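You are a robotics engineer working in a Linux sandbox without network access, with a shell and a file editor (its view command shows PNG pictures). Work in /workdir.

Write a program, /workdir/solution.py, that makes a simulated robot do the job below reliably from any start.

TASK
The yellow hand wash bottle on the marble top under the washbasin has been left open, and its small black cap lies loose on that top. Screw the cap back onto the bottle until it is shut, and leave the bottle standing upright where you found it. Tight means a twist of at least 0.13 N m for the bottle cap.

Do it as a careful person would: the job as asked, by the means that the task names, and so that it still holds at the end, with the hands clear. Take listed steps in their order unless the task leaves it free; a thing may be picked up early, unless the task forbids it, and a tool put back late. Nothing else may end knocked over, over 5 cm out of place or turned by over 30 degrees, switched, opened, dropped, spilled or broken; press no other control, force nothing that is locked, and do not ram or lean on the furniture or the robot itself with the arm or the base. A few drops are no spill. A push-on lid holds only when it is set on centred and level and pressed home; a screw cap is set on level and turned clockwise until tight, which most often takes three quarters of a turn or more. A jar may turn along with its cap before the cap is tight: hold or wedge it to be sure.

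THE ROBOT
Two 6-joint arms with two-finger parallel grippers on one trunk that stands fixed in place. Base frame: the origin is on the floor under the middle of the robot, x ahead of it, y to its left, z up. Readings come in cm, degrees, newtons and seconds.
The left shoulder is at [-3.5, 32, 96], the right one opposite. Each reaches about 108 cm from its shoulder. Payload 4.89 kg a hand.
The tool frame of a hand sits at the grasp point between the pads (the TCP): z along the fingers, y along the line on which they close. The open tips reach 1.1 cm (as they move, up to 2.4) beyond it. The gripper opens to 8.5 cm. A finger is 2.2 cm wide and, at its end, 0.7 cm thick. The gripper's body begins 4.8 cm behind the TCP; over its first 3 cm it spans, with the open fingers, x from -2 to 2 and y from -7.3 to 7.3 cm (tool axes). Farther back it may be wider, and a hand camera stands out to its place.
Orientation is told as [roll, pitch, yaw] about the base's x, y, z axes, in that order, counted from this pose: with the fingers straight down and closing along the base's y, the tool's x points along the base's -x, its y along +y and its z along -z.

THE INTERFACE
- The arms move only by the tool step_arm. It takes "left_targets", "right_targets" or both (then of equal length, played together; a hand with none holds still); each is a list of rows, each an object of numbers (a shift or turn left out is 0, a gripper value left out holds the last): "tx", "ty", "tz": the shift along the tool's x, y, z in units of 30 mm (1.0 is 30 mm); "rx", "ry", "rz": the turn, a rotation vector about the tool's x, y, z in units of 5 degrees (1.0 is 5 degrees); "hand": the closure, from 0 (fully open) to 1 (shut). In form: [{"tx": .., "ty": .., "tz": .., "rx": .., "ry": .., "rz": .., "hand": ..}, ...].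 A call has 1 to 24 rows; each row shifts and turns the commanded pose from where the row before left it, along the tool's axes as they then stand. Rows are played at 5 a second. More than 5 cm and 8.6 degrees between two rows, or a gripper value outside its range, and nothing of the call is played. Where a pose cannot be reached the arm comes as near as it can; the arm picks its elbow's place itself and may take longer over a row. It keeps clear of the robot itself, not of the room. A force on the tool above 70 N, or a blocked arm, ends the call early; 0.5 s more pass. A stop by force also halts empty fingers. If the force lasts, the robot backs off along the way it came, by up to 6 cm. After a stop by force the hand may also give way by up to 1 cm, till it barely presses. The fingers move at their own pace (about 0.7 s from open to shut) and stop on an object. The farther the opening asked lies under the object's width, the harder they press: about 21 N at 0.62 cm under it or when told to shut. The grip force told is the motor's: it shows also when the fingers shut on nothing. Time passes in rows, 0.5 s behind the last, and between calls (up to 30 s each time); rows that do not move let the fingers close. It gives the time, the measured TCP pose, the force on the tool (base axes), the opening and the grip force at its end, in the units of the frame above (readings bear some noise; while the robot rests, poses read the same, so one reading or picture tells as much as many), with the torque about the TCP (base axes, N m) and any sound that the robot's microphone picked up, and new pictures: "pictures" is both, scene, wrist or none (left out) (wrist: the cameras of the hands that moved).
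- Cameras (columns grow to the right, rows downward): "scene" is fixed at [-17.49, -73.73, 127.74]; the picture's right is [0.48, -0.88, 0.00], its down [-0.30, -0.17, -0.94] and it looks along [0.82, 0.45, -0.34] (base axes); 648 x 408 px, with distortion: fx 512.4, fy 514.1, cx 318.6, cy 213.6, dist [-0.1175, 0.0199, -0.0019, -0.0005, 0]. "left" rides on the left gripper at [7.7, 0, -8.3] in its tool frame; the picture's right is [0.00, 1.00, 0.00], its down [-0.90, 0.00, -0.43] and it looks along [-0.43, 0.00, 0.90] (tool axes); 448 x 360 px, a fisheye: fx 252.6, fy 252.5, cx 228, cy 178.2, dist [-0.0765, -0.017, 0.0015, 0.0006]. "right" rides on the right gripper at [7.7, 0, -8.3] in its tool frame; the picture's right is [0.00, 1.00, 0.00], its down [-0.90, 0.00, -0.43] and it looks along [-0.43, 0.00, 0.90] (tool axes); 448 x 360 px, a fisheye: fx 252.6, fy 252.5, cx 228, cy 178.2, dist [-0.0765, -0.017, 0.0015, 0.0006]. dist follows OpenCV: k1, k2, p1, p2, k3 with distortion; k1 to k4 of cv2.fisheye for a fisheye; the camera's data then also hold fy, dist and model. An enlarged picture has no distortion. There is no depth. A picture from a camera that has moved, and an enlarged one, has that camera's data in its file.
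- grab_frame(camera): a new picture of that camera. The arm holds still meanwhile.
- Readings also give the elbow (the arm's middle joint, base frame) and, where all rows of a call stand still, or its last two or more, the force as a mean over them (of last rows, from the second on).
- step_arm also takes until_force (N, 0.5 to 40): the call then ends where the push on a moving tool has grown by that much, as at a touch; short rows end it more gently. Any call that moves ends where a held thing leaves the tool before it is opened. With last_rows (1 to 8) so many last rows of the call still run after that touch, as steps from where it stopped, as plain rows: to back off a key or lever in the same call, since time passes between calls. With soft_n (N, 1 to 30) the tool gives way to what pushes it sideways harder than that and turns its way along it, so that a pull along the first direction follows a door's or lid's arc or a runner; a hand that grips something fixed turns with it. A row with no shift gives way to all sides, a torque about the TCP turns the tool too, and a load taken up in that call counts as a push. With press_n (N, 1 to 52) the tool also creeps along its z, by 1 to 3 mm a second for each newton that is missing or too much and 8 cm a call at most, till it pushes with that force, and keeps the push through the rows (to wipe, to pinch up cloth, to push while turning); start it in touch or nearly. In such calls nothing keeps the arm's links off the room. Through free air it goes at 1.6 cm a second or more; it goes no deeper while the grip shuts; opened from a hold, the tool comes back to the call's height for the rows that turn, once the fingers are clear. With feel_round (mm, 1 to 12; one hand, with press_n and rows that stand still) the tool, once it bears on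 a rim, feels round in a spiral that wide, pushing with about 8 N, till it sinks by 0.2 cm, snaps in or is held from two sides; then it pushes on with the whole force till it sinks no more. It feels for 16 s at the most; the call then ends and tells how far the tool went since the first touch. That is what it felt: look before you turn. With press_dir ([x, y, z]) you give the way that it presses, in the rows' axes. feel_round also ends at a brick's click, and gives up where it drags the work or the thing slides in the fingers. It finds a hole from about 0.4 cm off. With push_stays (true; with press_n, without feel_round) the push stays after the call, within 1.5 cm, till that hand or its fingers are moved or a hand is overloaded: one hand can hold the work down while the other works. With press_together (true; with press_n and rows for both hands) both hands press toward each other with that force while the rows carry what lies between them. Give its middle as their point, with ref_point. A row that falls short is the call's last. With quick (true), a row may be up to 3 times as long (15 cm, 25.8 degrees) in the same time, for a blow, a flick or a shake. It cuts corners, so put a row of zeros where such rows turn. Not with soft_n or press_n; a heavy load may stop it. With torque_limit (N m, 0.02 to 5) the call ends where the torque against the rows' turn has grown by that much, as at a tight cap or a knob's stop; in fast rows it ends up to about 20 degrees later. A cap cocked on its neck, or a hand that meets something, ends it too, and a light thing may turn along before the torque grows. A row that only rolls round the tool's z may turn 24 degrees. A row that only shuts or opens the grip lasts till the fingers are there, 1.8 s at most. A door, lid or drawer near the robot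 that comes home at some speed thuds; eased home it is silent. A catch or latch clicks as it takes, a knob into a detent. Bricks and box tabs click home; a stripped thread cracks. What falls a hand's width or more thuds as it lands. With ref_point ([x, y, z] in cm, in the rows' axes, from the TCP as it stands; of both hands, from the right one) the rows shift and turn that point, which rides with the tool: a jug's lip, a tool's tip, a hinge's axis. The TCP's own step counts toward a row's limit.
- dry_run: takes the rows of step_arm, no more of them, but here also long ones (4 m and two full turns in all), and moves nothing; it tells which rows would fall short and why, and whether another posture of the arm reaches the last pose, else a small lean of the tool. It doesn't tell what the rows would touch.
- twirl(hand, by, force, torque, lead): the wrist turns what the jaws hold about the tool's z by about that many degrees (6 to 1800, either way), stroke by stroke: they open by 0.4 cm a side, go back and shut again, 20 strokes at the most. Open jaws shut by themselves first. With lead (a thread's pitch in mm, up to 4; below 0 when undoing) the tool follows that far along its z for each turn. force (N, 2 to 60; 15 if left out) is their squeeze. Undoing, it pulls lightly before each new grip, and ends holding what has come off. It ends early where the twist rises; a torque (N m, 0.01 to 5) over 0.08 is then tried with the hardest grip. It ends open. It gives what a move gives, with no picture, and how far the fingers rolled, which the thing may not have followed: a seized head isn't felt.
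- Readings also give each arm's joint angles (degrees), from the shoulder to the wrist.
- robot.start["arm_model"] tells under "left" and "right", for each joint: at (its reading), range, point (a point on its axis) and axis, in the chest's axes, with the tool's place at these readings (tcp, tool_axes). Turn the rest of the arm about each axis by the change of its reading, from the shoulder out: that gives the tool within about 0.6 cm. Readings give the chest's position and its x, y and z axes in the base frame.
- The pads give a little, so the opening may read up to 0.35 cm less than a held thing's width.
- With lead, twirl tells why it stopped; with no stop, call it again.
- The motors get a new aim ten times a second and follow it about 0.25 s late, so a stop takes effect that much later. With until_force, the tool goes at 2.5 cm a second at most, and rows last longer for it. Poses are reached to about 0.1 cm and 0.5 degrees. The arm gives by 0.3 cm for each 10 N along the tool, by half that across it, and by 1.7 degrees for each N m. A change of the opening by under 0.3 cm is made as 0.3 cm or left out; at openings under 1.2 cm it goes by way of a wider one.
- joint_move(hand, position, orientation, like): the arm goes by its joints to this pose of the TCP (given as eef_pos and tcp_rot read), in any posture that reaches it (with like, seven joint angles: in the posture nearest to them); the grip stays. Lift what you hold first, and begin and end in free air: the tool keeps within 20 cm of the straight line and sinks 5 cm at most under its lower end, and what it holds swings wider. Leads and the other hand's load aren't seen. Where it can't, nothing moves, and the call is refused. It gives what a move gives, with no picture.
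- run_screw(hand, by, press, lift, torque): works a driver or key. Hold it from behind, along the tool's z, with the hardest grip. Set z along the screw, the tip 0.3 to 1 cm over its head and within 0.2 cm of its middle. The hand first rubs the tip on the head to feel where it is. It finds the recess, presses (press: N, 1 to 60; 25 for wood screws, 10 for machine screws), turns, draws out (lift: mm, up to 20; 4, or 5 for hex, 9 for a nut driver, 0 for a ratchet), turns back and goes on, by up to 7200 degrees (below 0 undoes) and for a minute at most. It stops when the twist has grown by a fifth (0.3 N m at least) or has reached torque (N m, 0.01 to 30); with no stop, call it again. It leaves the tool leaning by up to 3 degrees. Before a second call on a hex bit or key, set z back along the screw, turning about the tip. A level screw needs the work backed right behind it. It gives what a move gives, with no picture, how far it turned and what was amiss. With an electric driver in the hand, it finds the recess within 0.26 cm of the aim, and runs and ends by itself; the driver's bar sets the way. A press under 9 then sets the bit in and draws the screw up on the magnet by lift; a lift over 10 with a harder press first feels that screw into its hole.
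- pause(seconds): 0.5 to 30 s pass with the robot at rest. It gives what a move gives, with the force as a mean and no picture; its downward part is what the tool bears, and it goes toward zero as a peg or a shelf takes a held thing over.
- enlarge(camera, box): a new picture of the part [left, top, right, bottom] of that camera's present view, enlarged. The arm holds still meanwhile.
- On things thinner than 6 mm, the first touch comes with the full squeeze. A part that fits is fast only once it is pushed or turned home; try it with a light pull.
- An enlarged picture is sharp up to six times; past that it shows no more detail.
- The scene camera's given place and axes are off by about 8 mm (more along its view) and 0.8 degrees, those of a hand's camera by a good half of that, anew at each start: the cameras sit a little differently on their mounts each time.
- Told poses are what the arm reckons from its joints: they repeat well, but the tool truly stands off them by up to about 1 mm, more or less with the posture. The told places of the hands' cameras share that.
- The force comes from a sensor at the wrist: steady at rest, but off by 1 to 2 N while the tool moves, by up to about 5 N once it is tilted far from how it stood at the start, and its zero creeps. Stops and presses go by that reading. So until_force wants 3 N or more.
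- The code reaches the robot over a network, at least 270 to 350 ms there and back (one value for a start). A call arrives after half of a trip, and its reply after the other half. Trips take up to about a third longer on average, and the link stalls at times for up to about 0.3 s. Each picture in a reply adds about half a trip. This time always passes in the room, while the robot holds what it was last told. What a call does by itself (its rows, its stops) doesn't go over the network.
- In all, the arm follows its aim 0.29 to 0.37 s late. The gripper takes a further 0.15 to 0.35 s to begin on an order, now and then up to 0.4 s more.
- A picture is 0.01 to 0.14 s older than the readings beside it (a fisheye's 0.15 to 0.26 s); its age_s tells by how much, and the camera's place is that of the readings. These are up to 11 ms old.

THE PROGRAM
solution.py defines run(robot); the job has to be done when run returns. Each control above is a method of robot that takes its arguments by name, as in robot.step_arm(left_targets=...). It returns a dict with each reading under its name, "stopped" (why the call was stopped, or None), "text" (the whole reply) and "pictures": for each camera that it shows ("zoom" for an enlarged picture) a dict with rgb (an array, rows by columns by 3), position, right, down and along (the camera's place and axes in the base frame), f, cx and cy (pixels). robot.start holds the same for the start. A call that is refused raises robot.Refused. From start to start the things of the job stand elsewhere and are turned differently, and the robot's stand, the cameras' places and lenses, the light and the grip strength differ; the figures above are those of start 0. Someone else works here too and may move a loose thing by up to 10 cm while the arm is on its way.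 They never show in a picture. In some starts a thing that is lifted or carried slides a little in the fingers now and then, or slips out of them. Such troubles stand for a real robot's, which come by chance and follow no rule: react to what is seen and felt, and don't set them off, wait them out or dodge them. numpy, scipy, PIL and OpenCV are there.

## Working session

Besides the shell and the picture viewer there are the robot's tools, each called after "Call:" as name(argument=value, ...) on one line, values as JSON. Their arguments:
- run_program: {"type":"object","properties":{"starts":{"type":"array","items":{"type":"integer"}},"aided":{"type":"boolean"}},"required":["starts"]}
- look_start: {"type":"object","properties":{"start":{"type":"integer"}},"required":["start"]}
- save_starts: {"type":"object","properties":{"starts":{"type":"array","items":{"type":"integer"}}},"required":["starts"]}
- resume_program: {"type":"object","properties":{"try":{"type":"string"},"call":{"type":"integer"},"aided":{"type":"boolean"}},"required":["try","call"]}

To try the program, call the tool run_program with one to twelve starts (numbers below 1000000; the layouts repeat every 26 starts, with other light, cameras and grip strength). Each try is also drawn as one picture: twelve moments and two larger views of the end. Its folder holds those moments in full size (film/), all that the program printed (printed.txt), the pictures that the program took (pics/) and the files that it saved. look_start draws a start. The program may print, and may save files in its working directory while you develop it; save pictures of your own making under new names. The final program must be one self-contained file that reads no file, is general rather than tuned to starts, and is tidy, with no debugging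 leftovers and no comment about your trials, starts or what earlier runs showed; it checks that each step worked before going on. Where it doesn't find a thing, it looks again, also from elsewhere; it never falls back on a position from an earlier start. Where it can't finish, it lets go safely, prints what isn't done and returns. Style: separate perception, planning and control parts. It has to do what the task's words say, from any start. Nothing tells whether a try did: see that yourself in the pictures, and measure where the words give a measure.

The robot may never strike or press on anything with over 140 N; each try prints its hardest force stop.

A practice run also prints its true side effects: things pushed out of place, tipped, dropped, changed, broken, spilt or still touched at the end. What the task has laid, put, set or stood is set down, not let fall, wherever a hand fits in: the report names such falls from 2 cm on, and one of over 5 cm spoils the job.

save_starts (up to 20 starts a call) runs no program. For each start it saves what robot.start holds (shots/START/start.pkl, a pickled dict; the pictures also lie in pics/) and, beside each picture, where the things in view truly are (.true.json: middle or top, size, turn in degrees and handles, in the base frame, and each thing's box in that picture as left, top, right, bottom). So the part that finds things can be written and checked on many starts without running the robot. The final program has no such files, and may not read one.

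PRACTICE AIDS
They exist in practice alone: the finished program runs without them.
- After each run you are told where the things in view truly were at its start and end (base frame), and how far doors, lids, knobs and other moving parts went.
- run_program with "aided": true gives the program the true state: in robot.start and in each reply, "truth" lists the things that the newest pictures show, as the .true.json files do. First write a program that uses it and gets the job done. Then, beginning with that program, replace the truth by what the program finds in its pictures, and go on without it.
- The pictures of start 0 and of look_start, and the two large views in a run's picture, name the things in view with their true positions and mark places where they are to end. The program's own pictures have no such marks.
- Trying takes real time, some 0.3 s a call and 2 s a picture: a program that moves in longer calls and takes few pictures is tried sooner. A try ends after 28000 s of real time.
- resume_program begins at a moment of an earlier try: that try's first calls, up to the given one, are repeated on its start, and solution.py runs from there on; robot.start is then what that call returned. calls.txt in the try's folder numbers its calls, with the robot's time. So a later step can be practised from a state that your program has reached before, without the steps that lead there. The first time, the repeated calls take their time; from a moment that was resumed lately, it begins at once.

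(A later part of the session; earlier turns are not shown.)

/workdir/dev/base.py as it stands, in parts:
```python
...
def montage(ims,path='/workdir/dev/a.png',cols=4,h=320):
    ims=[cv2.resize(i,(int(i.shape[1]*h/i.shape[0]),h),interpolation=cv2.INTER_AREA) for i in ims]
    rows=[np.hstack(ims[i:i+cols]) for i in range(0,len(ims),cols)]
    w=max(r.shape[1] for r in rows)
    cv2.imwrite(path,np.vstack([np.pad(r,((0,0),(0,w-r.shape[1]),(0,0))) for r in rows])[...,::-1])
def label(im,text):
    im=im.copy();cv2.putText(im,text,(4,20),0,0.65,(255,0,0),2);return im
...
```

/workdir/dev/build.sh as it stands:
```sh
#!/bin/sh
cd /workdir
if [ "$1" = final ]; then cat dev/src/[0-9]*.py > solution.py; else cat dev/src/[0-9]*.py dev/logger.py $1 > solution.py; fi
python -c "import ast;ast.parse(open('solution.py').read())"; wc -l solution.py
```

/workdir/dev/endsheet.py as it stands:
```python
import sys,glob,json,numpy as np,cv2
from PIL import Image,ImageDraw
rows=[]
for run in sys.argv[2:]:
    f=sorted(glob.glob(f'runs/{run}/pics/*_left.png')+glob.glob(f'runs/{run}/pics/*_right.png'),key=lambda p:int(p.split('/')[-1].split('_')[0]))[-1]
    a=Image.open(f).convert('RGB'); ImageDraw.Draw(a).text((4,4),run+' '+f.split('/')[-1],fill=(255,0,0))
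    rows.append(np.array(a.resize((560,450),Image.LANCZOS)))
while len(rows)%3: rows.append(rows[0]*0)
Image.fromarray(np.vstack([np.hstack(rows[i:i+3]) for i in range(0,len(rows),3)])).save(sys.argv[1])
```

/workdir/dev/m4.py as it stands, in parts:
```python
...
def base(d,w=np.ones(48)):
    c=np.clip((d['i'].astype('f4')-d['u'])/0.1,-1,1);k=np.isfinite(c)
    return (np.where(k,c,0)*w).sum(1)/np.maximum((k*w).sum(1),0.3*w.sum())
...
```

View /workdir/dev/b.png

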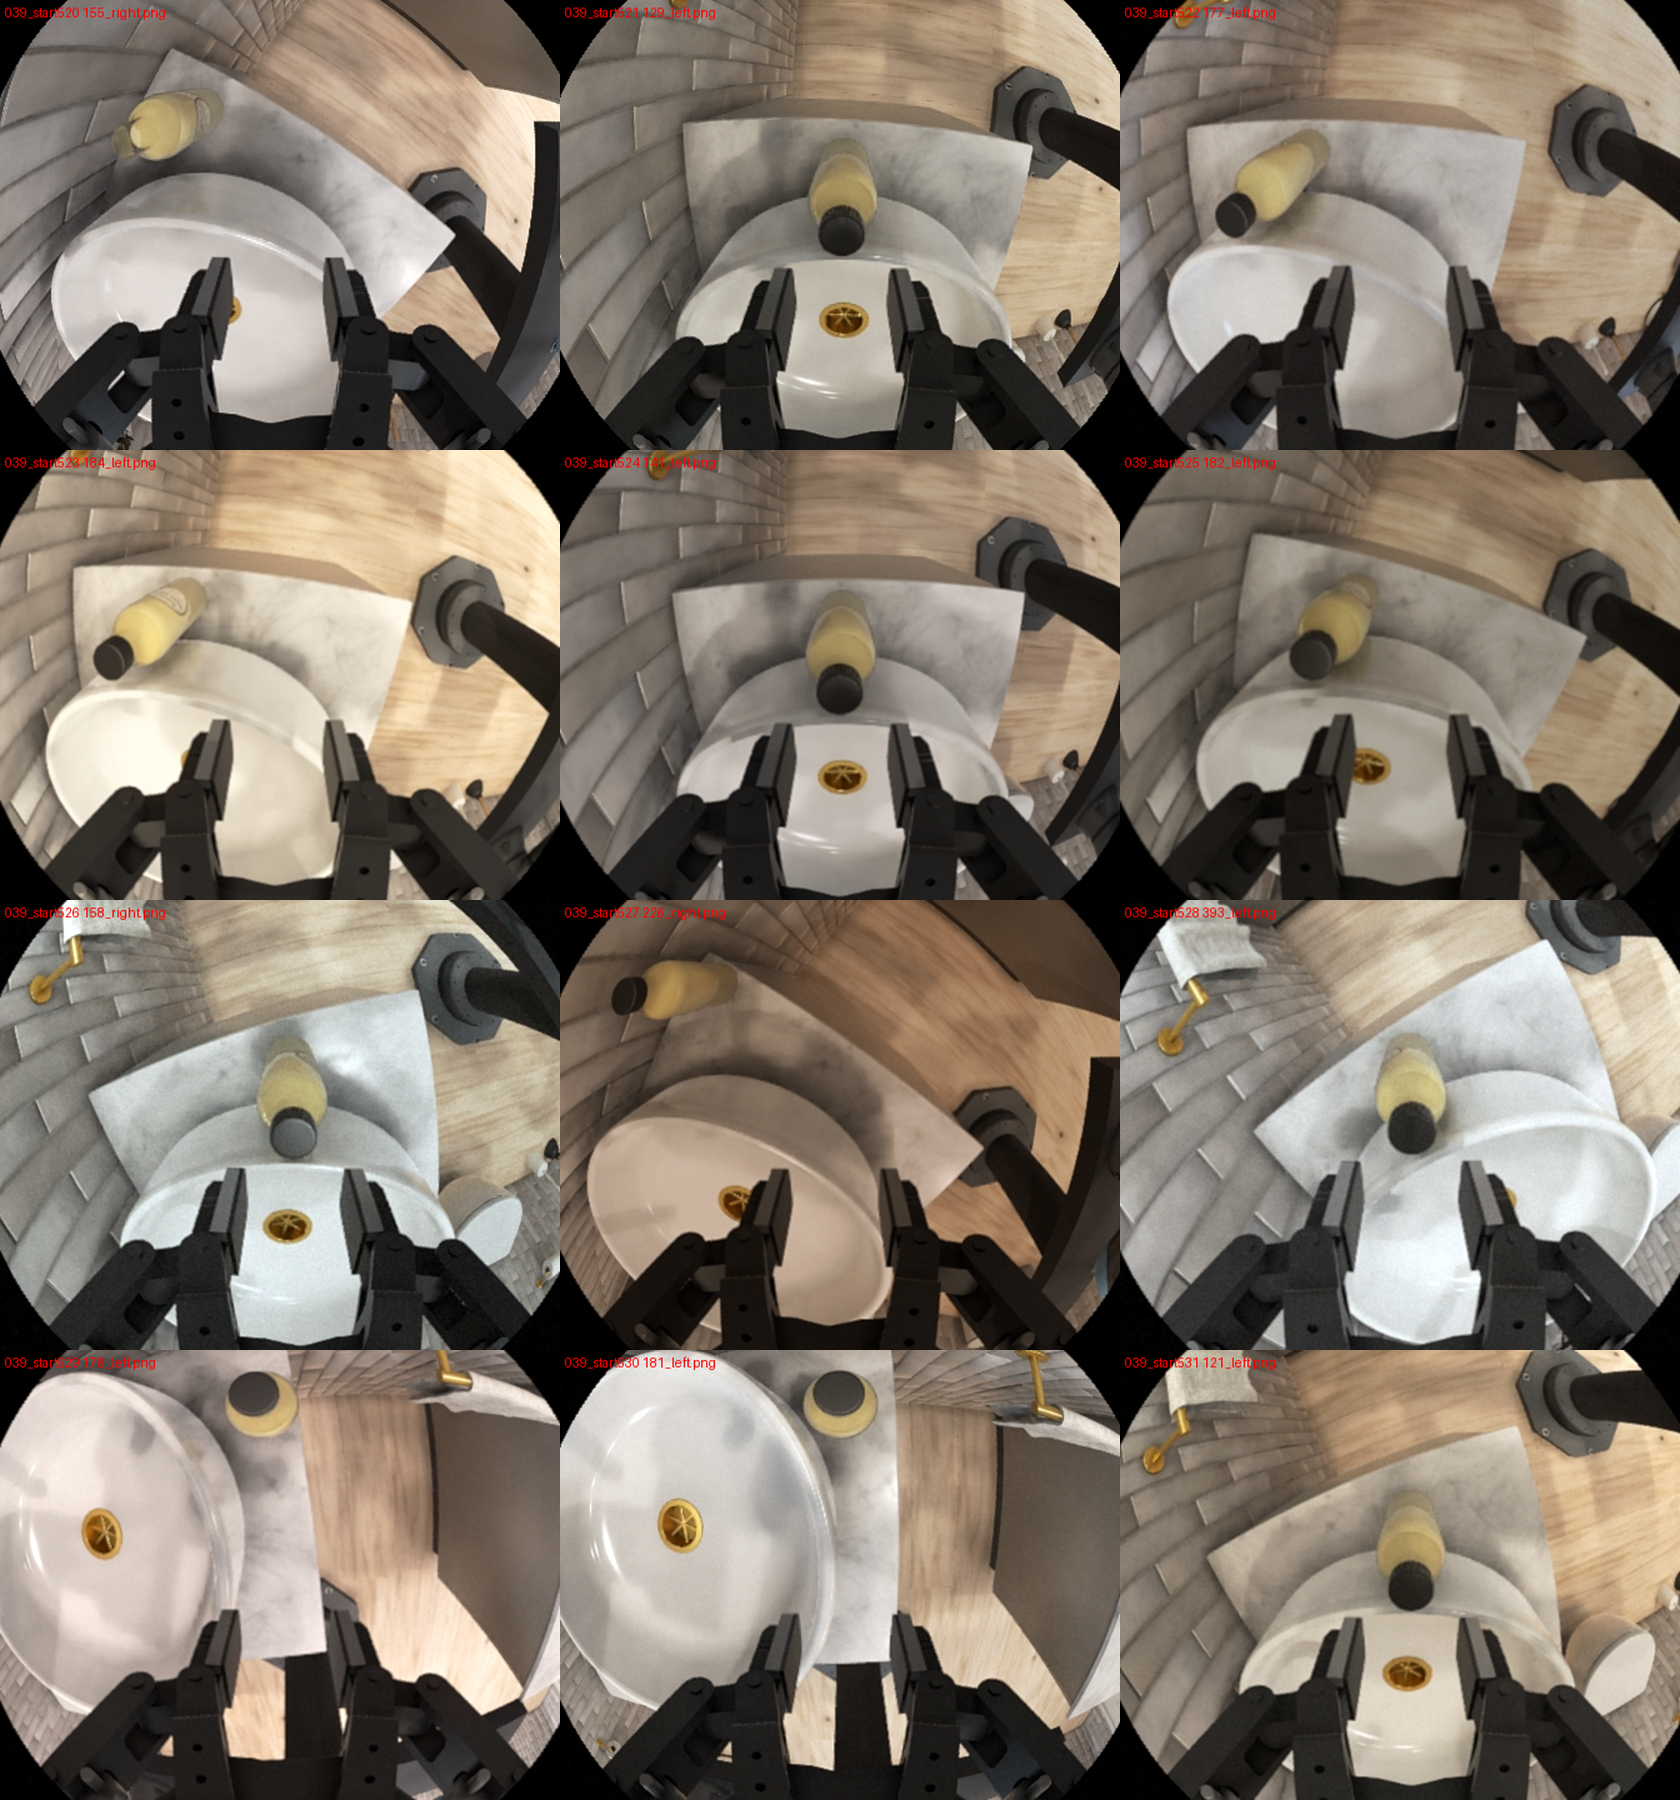

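View /workdir/runs/039_start528/film.png

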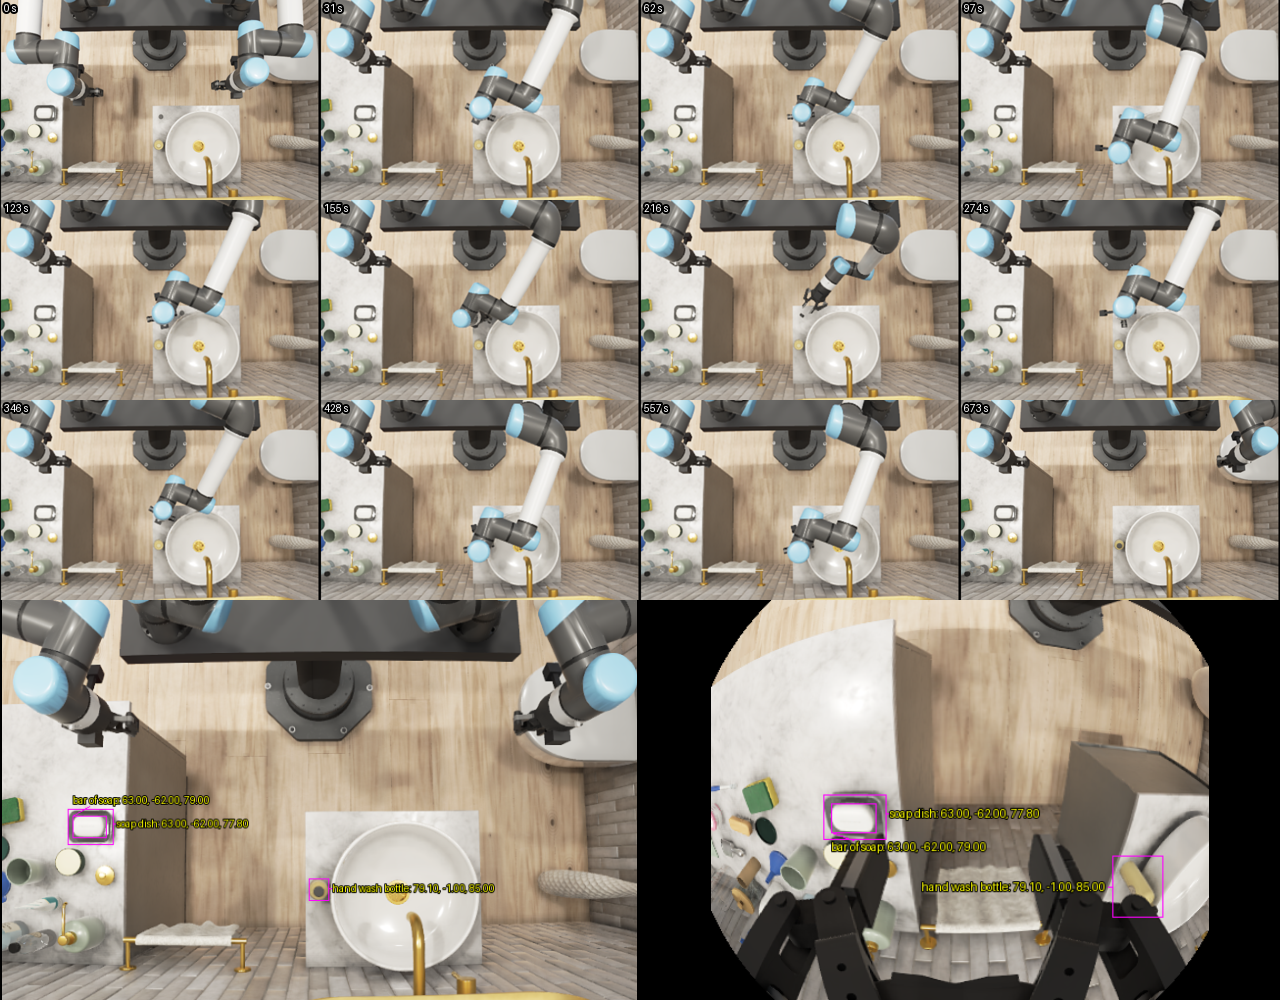

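```bash
cd /workdir; python - <<'EOF'
exec(open('/workdir/dev/base.py').read())
fs=[f for f in sorted(glob.glob('runs/039_start528/pics/*zoom.png')) if int(f.split('/')[-1][:3])>=184]
ims=[label((255*(cv2.imread(f)[...,::-1]/255.)**.65).astype(np.uint8),f[-12:]) for f in fs]
montage(ims,cols=6,h=320)
EOF
for r in runs/03[0159]_*; do echo $r $(ls $r/pics/*zoom.png | wc -l); done | tr '\n' ';'
```

```text
runs/030_start14 13;runs/030_start15 16;runs/030_start16 13;runs/030_start17 14;runs/030_start18 13;runs/030_start19 13;runs/031_start20 13;runs/031_start21 13;runs/031_start22 16;runs/031_start23 15;runs/031_start24 14;runs/031_start25 14;runs/035_start260 16;runs/035_start263 13;runs/035_start266 13;runs/035_start267 13;runs/035_start272 13;runs/035_start273 16;runs/035_start275 54;runs/035_start278 13;runs/035_start282 13;runs/035_start283 15;runs/035_start284 13;runs/035_start285 13;runs/039_start520 11;runs/039_start521 13;runs/039_start522 13;runs/039_start523 13;runs/039_start524 14;runs/039_start525 13;runs/039_start526 13;runs/039_start527 13;runs/039_start528 46;runs/039_start529 13;runs/039_start530 13;runs/039_start531 13;
```

View /workdir/dev/a.png

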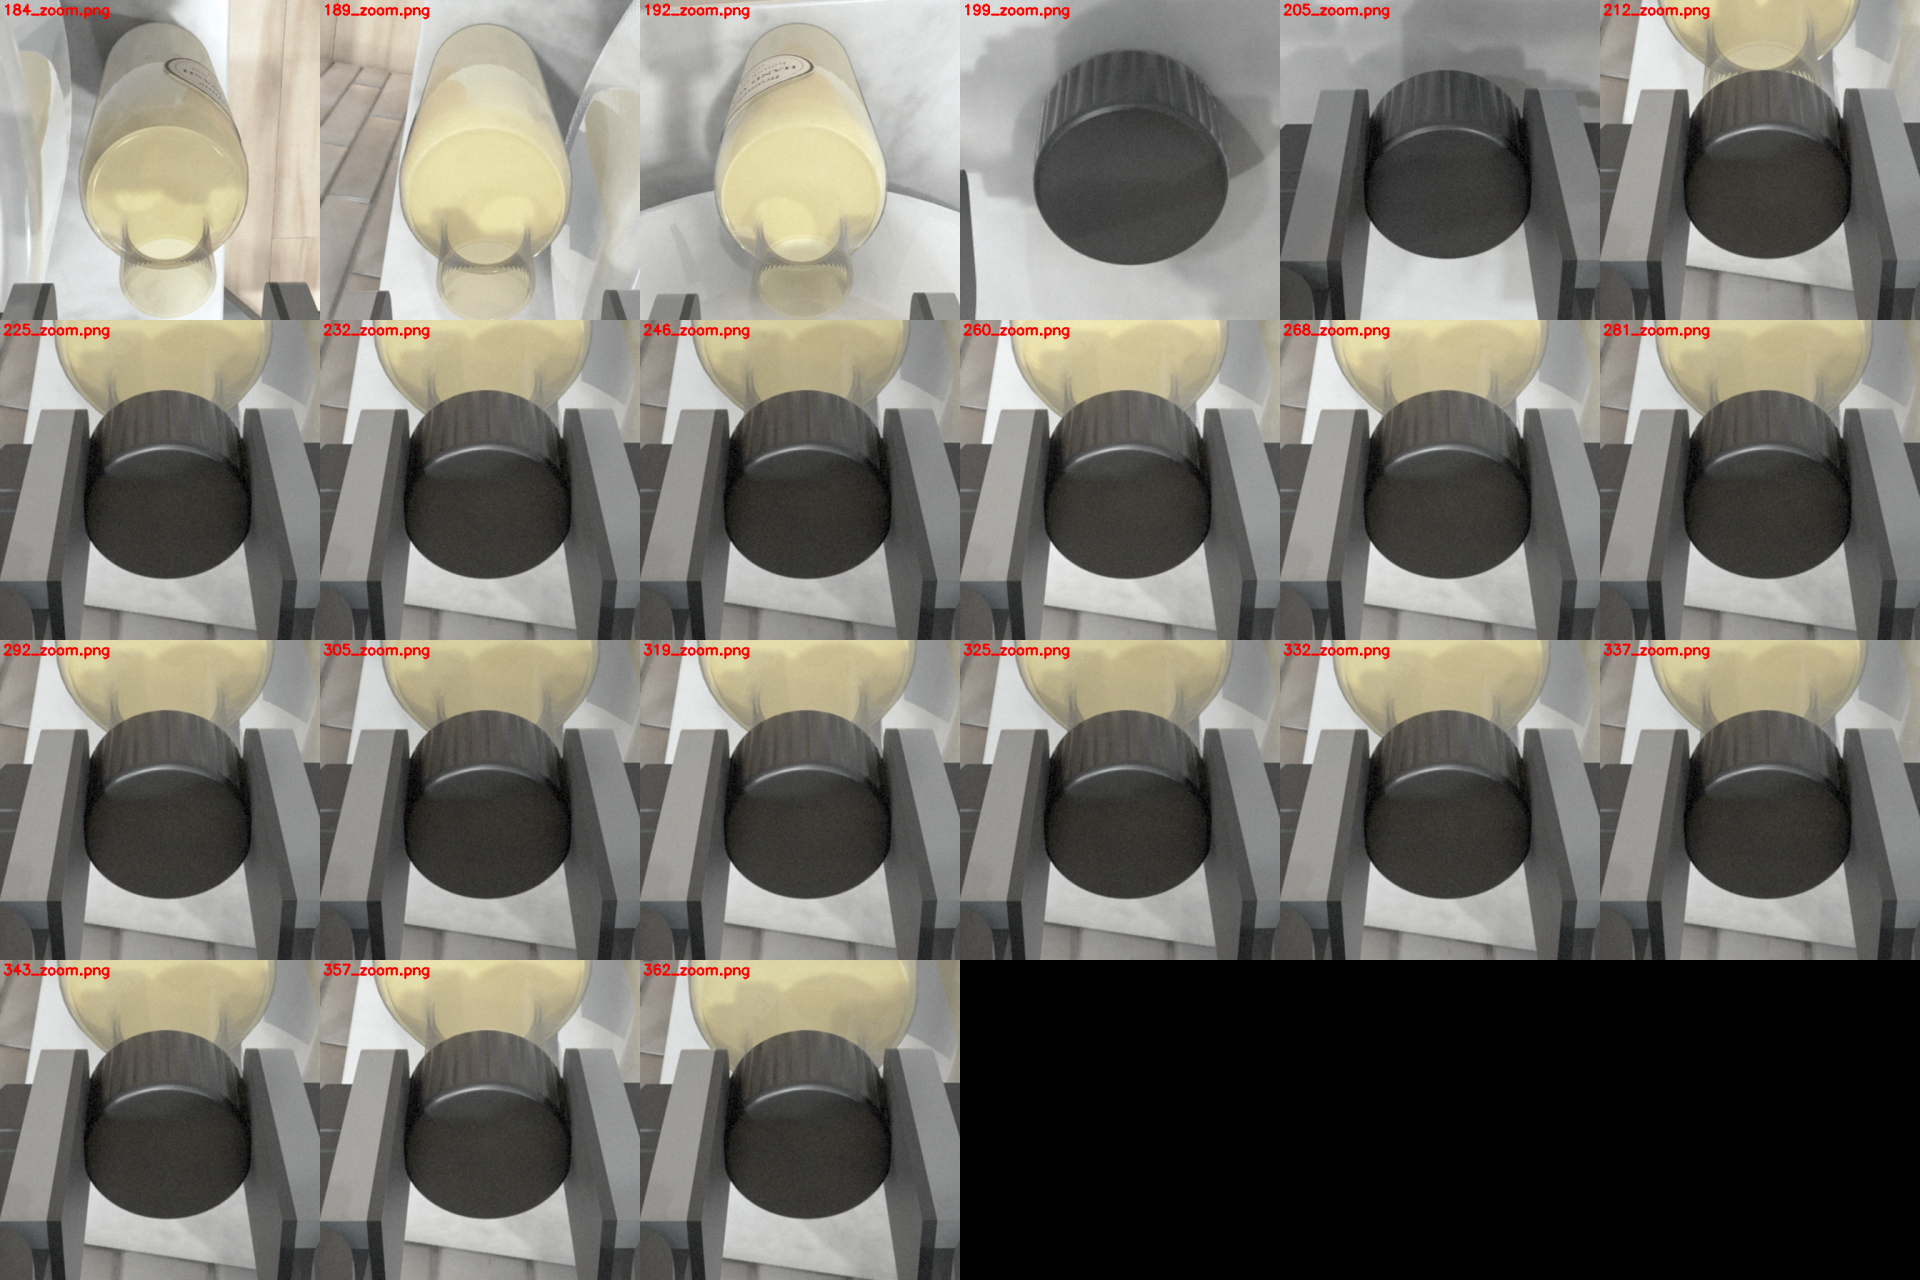

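Call:
run_program(starts=[532,533,534,535,536,537,538,539,540,541,542,543])

```text
start 532: the program ran to its end; ended at 270 s after 135 calls; force stops 0; side effects: none; picture: runs/040_start532/film.png
truly, at the start (base frame, cm): hand wash bottle middle [70.8, 24.4, 85.0], turned -94.0 degrees; tap lever middle [86.0, 52.3, 107.1], turned to 0.0 degrees (shut 0.0, open 48.0); temperature knob middle [87.0, 52.3, 112.2], turned to 0.0 degrees (shut -45.0, open 45.0); bottle cap middle [55.0, 25.0, 77.3], turned 0.0 degrees
truly, at the end (base frame, cm): hand wash bottle middle [70.8, 24.0, 85.0], turned -97.0 degrees; bar of soap middle [53.0, -37.0, 79.0], turned -90.0 degrees; soap dish middle [53.0, -37.0, 77.8], turned -90.0 degrees; soap pump middle [78.8, -37.0, 91.9], slid to -0.0 (shut 0.0, open 1.3); open tin of marble wax middle [62.5, -42.5, 78.1], turned -90.0 degrees; basin plug middle [66.0, -33.0, 78.1], turned 0.0 degrees; bottle cap middle [70.8, 24.0, 93.0], turned 22.0 degrees; rinsing beaker middle [65.0, -53.0, 81.0], turned 0.0 degrees
truly, parts that move: tap lever turns from 0 (shut) to 48 (open) degrees: 0 at the start, 0 to 0 on the way, 0 at the end; temperature knob turns from -45 (shut) to 45 (open) degrees: 0 at the start, 0 to 0 on the way, 0 at the end; soap pump slides from 0 (shut) to 13 (open) mm: -0 at the start, -0 to -0 on the way, -0 at the end; vanity drawer slides from 0 (shut) to 300 (open) mm: 0 at the start, 0 to 0 on the way, 0 at the end
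The cap is tight at 0.22 N m.
The bottle is shut and stands at its place.

start 533: the program ran to its end; ended at 398 s after 180 calls; force stops 0; side effects: none; picture: runs/040_start533/film.png
truly, at the start (base frame, cm): hand wash bottle middle [66.9, -6.7, 85.0], turned -101.0 degrees; tap lever middle [66.0, 22.3, 107.1], turned to 0.0 degrees (shut 0.0, open 48.0); soap pump middle [58.8, -67.0, 91.9], slid to -0.0 (shut 0.0, open 1.3); bottle cap middle [35.0, -5.0, 77.3], turned 0.0 degrees; hand towel middle [62.5, -41.0, 69.5], its own corners [[63.2, -53.4, 56.5], [64.5, -29.0, 57.1], [61.7, -29.6, 58.4], [61.2, -53.3, 59.1]], 7% lying open; soap dispenser middle [61.0, -67.0, 83.0], turned 0.0 degrees
truly, at the end (base frame, cm): hand wash bottle middle [66.5, -6.4, 85.0], turned -100.0 degrees; soap pump middle [58.8, -67.0, 91.9], slid to -0.0 (shut 0.0, open 1.3); basin plug middle [46.0, -63.0, 78.1], turned 0.0 degrees; soap dispenser middle [61.0, -67.0, 83.0], turned 0.0 degrees; bar of soap middle [33.0, -67.0, 79.0], turned -90.0 degrees
truly, parts that move: tap lever turns from 0 (shut) to 48 (open) degrees: 0 at the start, 0 to 0 on the way, 0 at the end; soap pump slides from 0 (shut) to 13 (open) mm: -0 at the start, -0 to -0 on the way, -0 at the end; vanity drawer slides from 0 (shut) to 300 (open) mm: 0 at the start, 0 to 0 on the way, 0 at the end
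The cap is tight at 0.24 N m.
The bottle is shut and stands at its place.

start 534: the program ran to its end; ended at 329 s after 154 calls; force stops 0; side effects: none; picture: runs/040_start534/film.png
truly, at the start (base frame, cm): hand wash bottle middle [96.4, 9.8, 85.0], turned -25.0 degrees; tap lever middle [101.0, 37.3, 107.1], turned to 0.0 degrees (shut 0.0, open 48.0); temperature knob middle [102.0, 37.3, 112.2], turned to 0.0 degrees (shut -45.0, open 45.0); bottle cap middle [70.0, 10.0, 77.3], turned 0.0 degrees
truly, at the end (base frame, cm): hand wash bottle middle [96.5, 9.9, 85.0], turned -28.0 degrees; bar of soap middle [68.0, -52.0, 79.0], turned -90.0 degrees; soap dish middle [68.0, -52.0, 77.8], turned -90.0 degrees
truly, parts that move: tap lever turns from 0 (shut) to 48 (open) degrees: 0 at the start, 0 to 0 on the way, 0 at the end; temperature knob turns from -45 (shut) to 45 (open) degrees: 0 at the start, 0 to 0 on the way, 0 at the end; vanity drawer slides from 0 (shut) to 300 (open) mm: 0 at the start, 0 to 0 on the way, 0 at the end
The cap is tight at 0.23 N m.
The bottle is shut and stands at its place.

start 535: the program ran to its end; ended at 332 s after 158 calls; force stops 0; side effects: none; picture: runs/040_start535/film.png
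truly, at the start (base frame, cm): hand wash bottle middle [81.9, 24.6, 85.0], turned 20.0 degrees; bottle cap middle [65.0, 25.0, 77.3], turned 0.0 degrees
truly, at the end (base frame, cm): hand wash bottle middle [82.0, 24.0, 85.0], turned 13.0 degrees; bar of soap middle [63.0, -37.0, 79.0], turned -90.0 degrees; soap dish middle [63.0, -37.0, 77.8], turned -90.0 degrees; sponge middle [59.0, -62.0, 78.2]; open tin of marble wax middle [72.5, -42.5, 78.1], turned -90.0 degrees; bottle cap middle [82.0, 24.0, 93.0], turned 6.0 degrees
truly, parts that move: temperature knob turns from -45 (shut) to 45 (open) degrees: 0 at the start, 0 to 0 on the way, 0 at the end; vanity drawer slides from 0 (shut) to 300 (open) mm: 0 at the start, 0 to 0 on the way, 0 at the end; tap lever turns from 0 (shut) to 48 (open) degrees: 0 at the start, 0 to 0 on the way, 0 at the end; soap pump slides from 0 (shut) to 13 (open) mm: -0 at the start, -0 to -0 on the way, -0 at the end
The cap is tight at 0.24 N m.
The bottle is shut and stands at its place.

start 536: the program ran to its end; ended at 403 s after 188 calls; force stops 0; side effects: none; picture: runs/040_start536/film.png
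truly, at the start (base frame, cm): hand wash bottle middle [91.5, 9.5, 85.0], turned 157.0 degrees; tap lever middle [91.0, 37.3, 107.1], turned to 0.0 degrees (shut 0.0, open 48.0); bottle cap middle [60.0, 10.0, 77.3], turned 0.0 degrees
truly, at the end (base frame, cm): hand wash bottle middle [91.3, 9.7, 85.0], turned 157.0 degrees; bar of soap middle [58.0, -52.0, 79.0], turned -90.0 degrees; soap dish middle [58.0, -52.0, 77.8], turned -90.0 degrees; open tin of marble wax middle [67.5, -57.5, 78.1], turned -90.0 degrees; basin plug middle [71.0, -48.0, 78.1], turned 0.0 degrees; soap pump middle [83.8, -52.0, 91.9], slid to -0.0 (shut 0.0, open 1.3)
truly, parts that move: tap lever turns from 0 (shut) to 48 (open) degrees: 0 at the start, 0 to 0 on the way, 0 at the end; soap pump slides from 0 (shut) to 13 (open) mm: -0 at the start, -0 to -0 on the way, -0 at the end; vanity drawer slides from 0 (shut) to 300 (open) mm: 0 at the start, 0 to 0 on the way, 0 at the end; temperature knob turns from -45 (shut) to 45 (open) degrees: 0 at the start, 0 to 0 on the way, 0 at the end
The cap is tight at 0.24 N m.
The bottle is shut and stands at its place.

start 537: the program ran to its end; ended at 233 s after 101 calls; force stops 0; side effects: none; picture: runs/040_start537/film.png
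truly, at the start (base frame, cm): hand wash bottle middle [67.2, 3.8, 85.0], turned 155.0 degrees; tap lever middle [91.0, 32.3, 107.1], turned to 0.0 degrees (shut 0.0, open 48.0); soap pump middle [83.8, -57.0, 91.9], slid to -0.0 (shut 0.0, open 1.3); basin plug middle [71.0, -53.0, 78.1], turned 0.0 degrees; bar of soap middle [58.0, -57.0, 79.0], turned -90.0 degrees; soap dish middle [58.0, -57.0, 77.8], turned -90.0 degrees
truly, at the end (base frame, cm): hand wash bottle middle [66.9, 3.6, 85.0], turned 149.0 degrees; bar of soap middle [58.0, -57.0, 79.0], turned -90.0 degrees; soap dish middle [58.0, -57.0, 77.8], turned -90.0 degrees; basin plug middle [71.0, -53.0, 78.1], turned 0.0 degrees
truly, parts that move: tap lever turns from 0 (shut) to 48 (open) degrees: 0 at the start, 0 to 0 on the way, 0 at the end; soap pump slides from 0 (shut) to 13 (open) mm: -0 at the start, -0 to -0 on the way, -0 at the end
The cap is tight at 0.23 N m.
The bottle is shut and stands at its place.

start 538: the program ran to its end; ended at 389 s after 193 calls; force stops 0; side effects: none; picture: runs/040_start538/film.png
truly, at the start (base frame, cm): hand wash bottle middle [63.8, -62.9, 85.0], turned 116.0 degrees; tap lever middle [83.7, -45.0, 107.1], turned to 0.0 degrees (shut 0.0, open 48.0); temperature knob middle [84.3, -45.7, 112.2], turned to 0.0 degrees (shut -45.0, open 45.0); bottle cap middle [42.4, -42.4, 77.3], turned -45.0 degrees
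truly, at the end (base frame, cm): hand wash bottle middle [64.1, -62.9, 85.0], turned 111.0 degrees; bottle cap middle [64.1, -62.9, 93.0], turned -44.0 degrees; tap lever middle [83.7, -45.0, 107.1], turned to 0.0 degrees (shut 0.0, open 48.0); temperature knob middle [84.3, -45.7, 112.2], turned to 0.0 degrees (shut -45.0, open 45.0)
truly, parts that move: tap lever turns from 0 (shut) to 48 (open) degrees: 0 at the start, 0 to 0 on the way, 0 at the end; temperature knob turns from -45 (shut) to 45 (open) degrees: 0 at the start, 0 to 0 on the way, 0 at the end; vanity drawer slides from 0 (shut) to 300 (open) mm: 0 at the start, 0 to 0 on the way, 0 at the end
The cap is tight at 0.23 N m.
The bottle is shut and stands at its place.

start 539: the program ran to its end; ended at 247 s after 108 calls; force stops 0; side effects: none; picture: runs/040_start539/film.png
truly, at the start (base frame, cm): hand wash bottle middle [73.3, -6.0, 85.0], turned 1.0 degrees; tap lever middle [91.0, 22.3, 107.1], turned to 0.0 degrees (shut 0.0, open 48.0); temperature knob middle [92.0, 22.3, 112.2], turned to 0.0 degrees (shut -45.0, open 45.0); bottle cap middle [60.0, -5.0, 77.3], turned 0.0 degrees; soap pump middle [83.8, -67.0, 91.9], slid to -0.0 (shut 0.0, open 1.3)
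truly, at the end (base frame, cm): hand wash bottle middle [73.2, -6.0, 85.0], turned -2.0 degrees; bar of soap middle [58.0, -67.0, 79.0], turned -90.0 degrees
truly, parts that move: tap lever turns from 0 (shut) to 48 (open) degrees: 0 at the start, 0 to 0 on the way, 0 at the end; temperature knob turns from -45 (shut) to 45 (open) degrees: 0 at the start, 0 to 0 on the way, 0 at the end; soap pump slides from 0 (shut) to 13 (open) mm: -0 at the start, -0 to -0 on the way, -0 at the end
The cap is tight at 0.24 N m.
The bottle is shut and stands at its place.

start 540: the program ran to its end; ended at 238 s after 106 calls; force stops 0; side effects: none; picture: runs/040_start540/film.png
truly, at the start (base frame, cm): hand wash bottle middle [69.0, -6.5, 85.0], turned -10.0 degrees; tap lever middle [86.0, 22.3, 107.1], turned to 0.0 degrees (shut 0.0, open 48.0); temperature knob middle [87.0, 22.3, 112.2], turned to 0.0 degrees (shut -45.0, open 45.0); bottle cap middle [55.0, -5.0, 77.3], turned 0.0 degrees
truly, at the end (base frame, cm): hand wash bottle middle [69.0, -6.6, 85.0], turned -10.0 degrees; bar of soap middle [53.0, -67.0, 79.0], turned -90.0 degrees; soap dish middle [53.0, -67.0, 77.8], turned -90.0 degrees
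truly, parts that move: tap lever turns from 0 (shut) to 48 (open) degrees: 0 at the start, 0 to 0 on the way, 0 at the end; temperature knob turns from -45 (shut) to 45 (open) degrees: 0 at the start, 0 to 0 on the way, 0 at the end; vanity drawer slides from 0 (shut) to 300 (open) mm: 0 at the start, 0 to 0 on the way, 0 at the end
The cap is tight at 0.24 N m.
The bottle is shut and stands at its place.

start 541: the program ran to its end; ended at 224 s after 97 calls; force stops 0; side effects: none; picture: runs/040_start541/film.png
truly, at the start (base frame, cm): hand wash bottle middle [64.8, -1.5, 85.0], turned 84.0 degrees; tap lever middle [86.0, 27.3, 107.1], turned to 0.0 degrees (shut 0.0, open 48.0); temperature knob middle [87.0, 27.3, 112.2], turned to 0.0 degrees (shut -45.0, open 45.0); bottle cap middle [55.0, 0.0, 77.3], turned 0.0 degrees
truly, at the end (base frame, cm): hand wash bottle middle [64.7, -1.4, 85.0], turned 84.0 degrees; bar of soap middle [53.0, -62.0, 79.0], turned -90.0 degrees; soap dish middle [53.0, -62.0, 77.8], turned -90.0 degrees; tap lever middle [86.0, 27.3, 107.1], turned to 0.0 degrees (shut 0.0, open 48.0); temperature knob middle [87.0, 27.3, 112.2], turned to 0.0 degrees (shut -45.0, open 45.0); soap pump middle [78.8, -62.0, 91.9], slid to -0.0 (shut 0.0, open 1.3); basin plug middle [66.0, -58.0, 78.1], turned 0.0 degrees
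truly, parts that move: tap lever turns from 0 (shut) to 48 (open) degrees: 0 at the start, 0 to 0 on the way, 0 at the end; temperature knob turns from -45 (shut) to 45 (open) degrees: 0 at the start, 0 to 0 on the way, 0 at the end; soap pump slides from 0 (shut) to 13 (open) mm: -0 at the start, -0 to -0 on the way, -0 at the end; vanity drawer slides from 0 (shut) to 300 (open) mm: 0 at the start, 0 to 0 on the way, 0 at the end
The cap is tight at 0.21 N m.
The bottle is shut and stands at its place.

start 542: the program ran to its end; ended at 388 s after 180 calls; force stops 0; side effects: none; picture: runs/040_start542/film.png
truly, at the start (base frame, cm): hand wash bottle middle [95.2, -6.2, 85.0], turned -73.0 degrees; bottle cap middle [65.0, -5.0, 77.3], turned 0.0 degrees; tap lever middle [96.0, 22.3, 107.1], turned to 0.0 degrees (shut 0.0, open 48.0); temperature knob middle [97.0, 22.3, 112.2], turned to 0.0 degrees (shut -45.0, open 45.0)
truly, at the end (base frame, cm): hand wash bottle middle [95.3, -6.2, 85.0], turned -73.0 degrees
truly, parts that move: tap lever turns from 0 (shut) to 48 (open) degrees: 0 at the start, 0 to 0 on the way, 0 at the end; temperature knob turns from -45 (shut) to 45 (open) degrees: 0 at the start, 0 to 0 on the way, 0 at the end
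The cap is tight at 0.24 N m.
The bottle is shut and stands at its place.

start 543: the program ran to its end; ended at 291 s after 132 calls; force stops 0; side effects: none; picture: runs/040_start543/film.png
truly, at the start (base frame, cm): hand wash bottle middle [65.7, -1.2, 85.0], turned -76.0 degrees; bottle cap middle [60.0, 0.0, 77.3], turned 0.0 degrees; tap lever middle [91.0, 27.3, 107.1], turned to 0.0 degrees (shut 0.0, open 48.0); temperature knob middle [92.0, 27.3, 112.2], turned to 0.0 degrees (shut -45.0, open 45.0)
truly, at the end (base frame, cm): hand wash bottle middle [65.6, -1.3, 85.0], turned -81.0 degrees; bar of soap middle [58.0, -62.0, 79.0], turned -90.0 degrees; soap dish middle [58.0, -62.0, 77.8], turned -90.0 degrees
truly, parts that move: tap lever turns from 0 (shut) to 48 (open) degrees: 0 at the start, 0 to 0 on the way, 0 at the end; temperature knob turns from -45 (shut) to 45 (open) degrees: 0 at the start, 0 to 0 on the way, 0 at the end; vanity drawer slides from 0 (shut) to 300 (open) mm: 0 at the start, 0 to 0 on the way, 0 at the end
The cap is tight at 0.24 N m.
The bottle is shut and stands at its place.
```

```bash
cd /workdir; python dev/endsheet.py dev/b.png $(cd runs; ls -d 040_*); sh dev/build.sh
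```

```text
1924 solution.py
```

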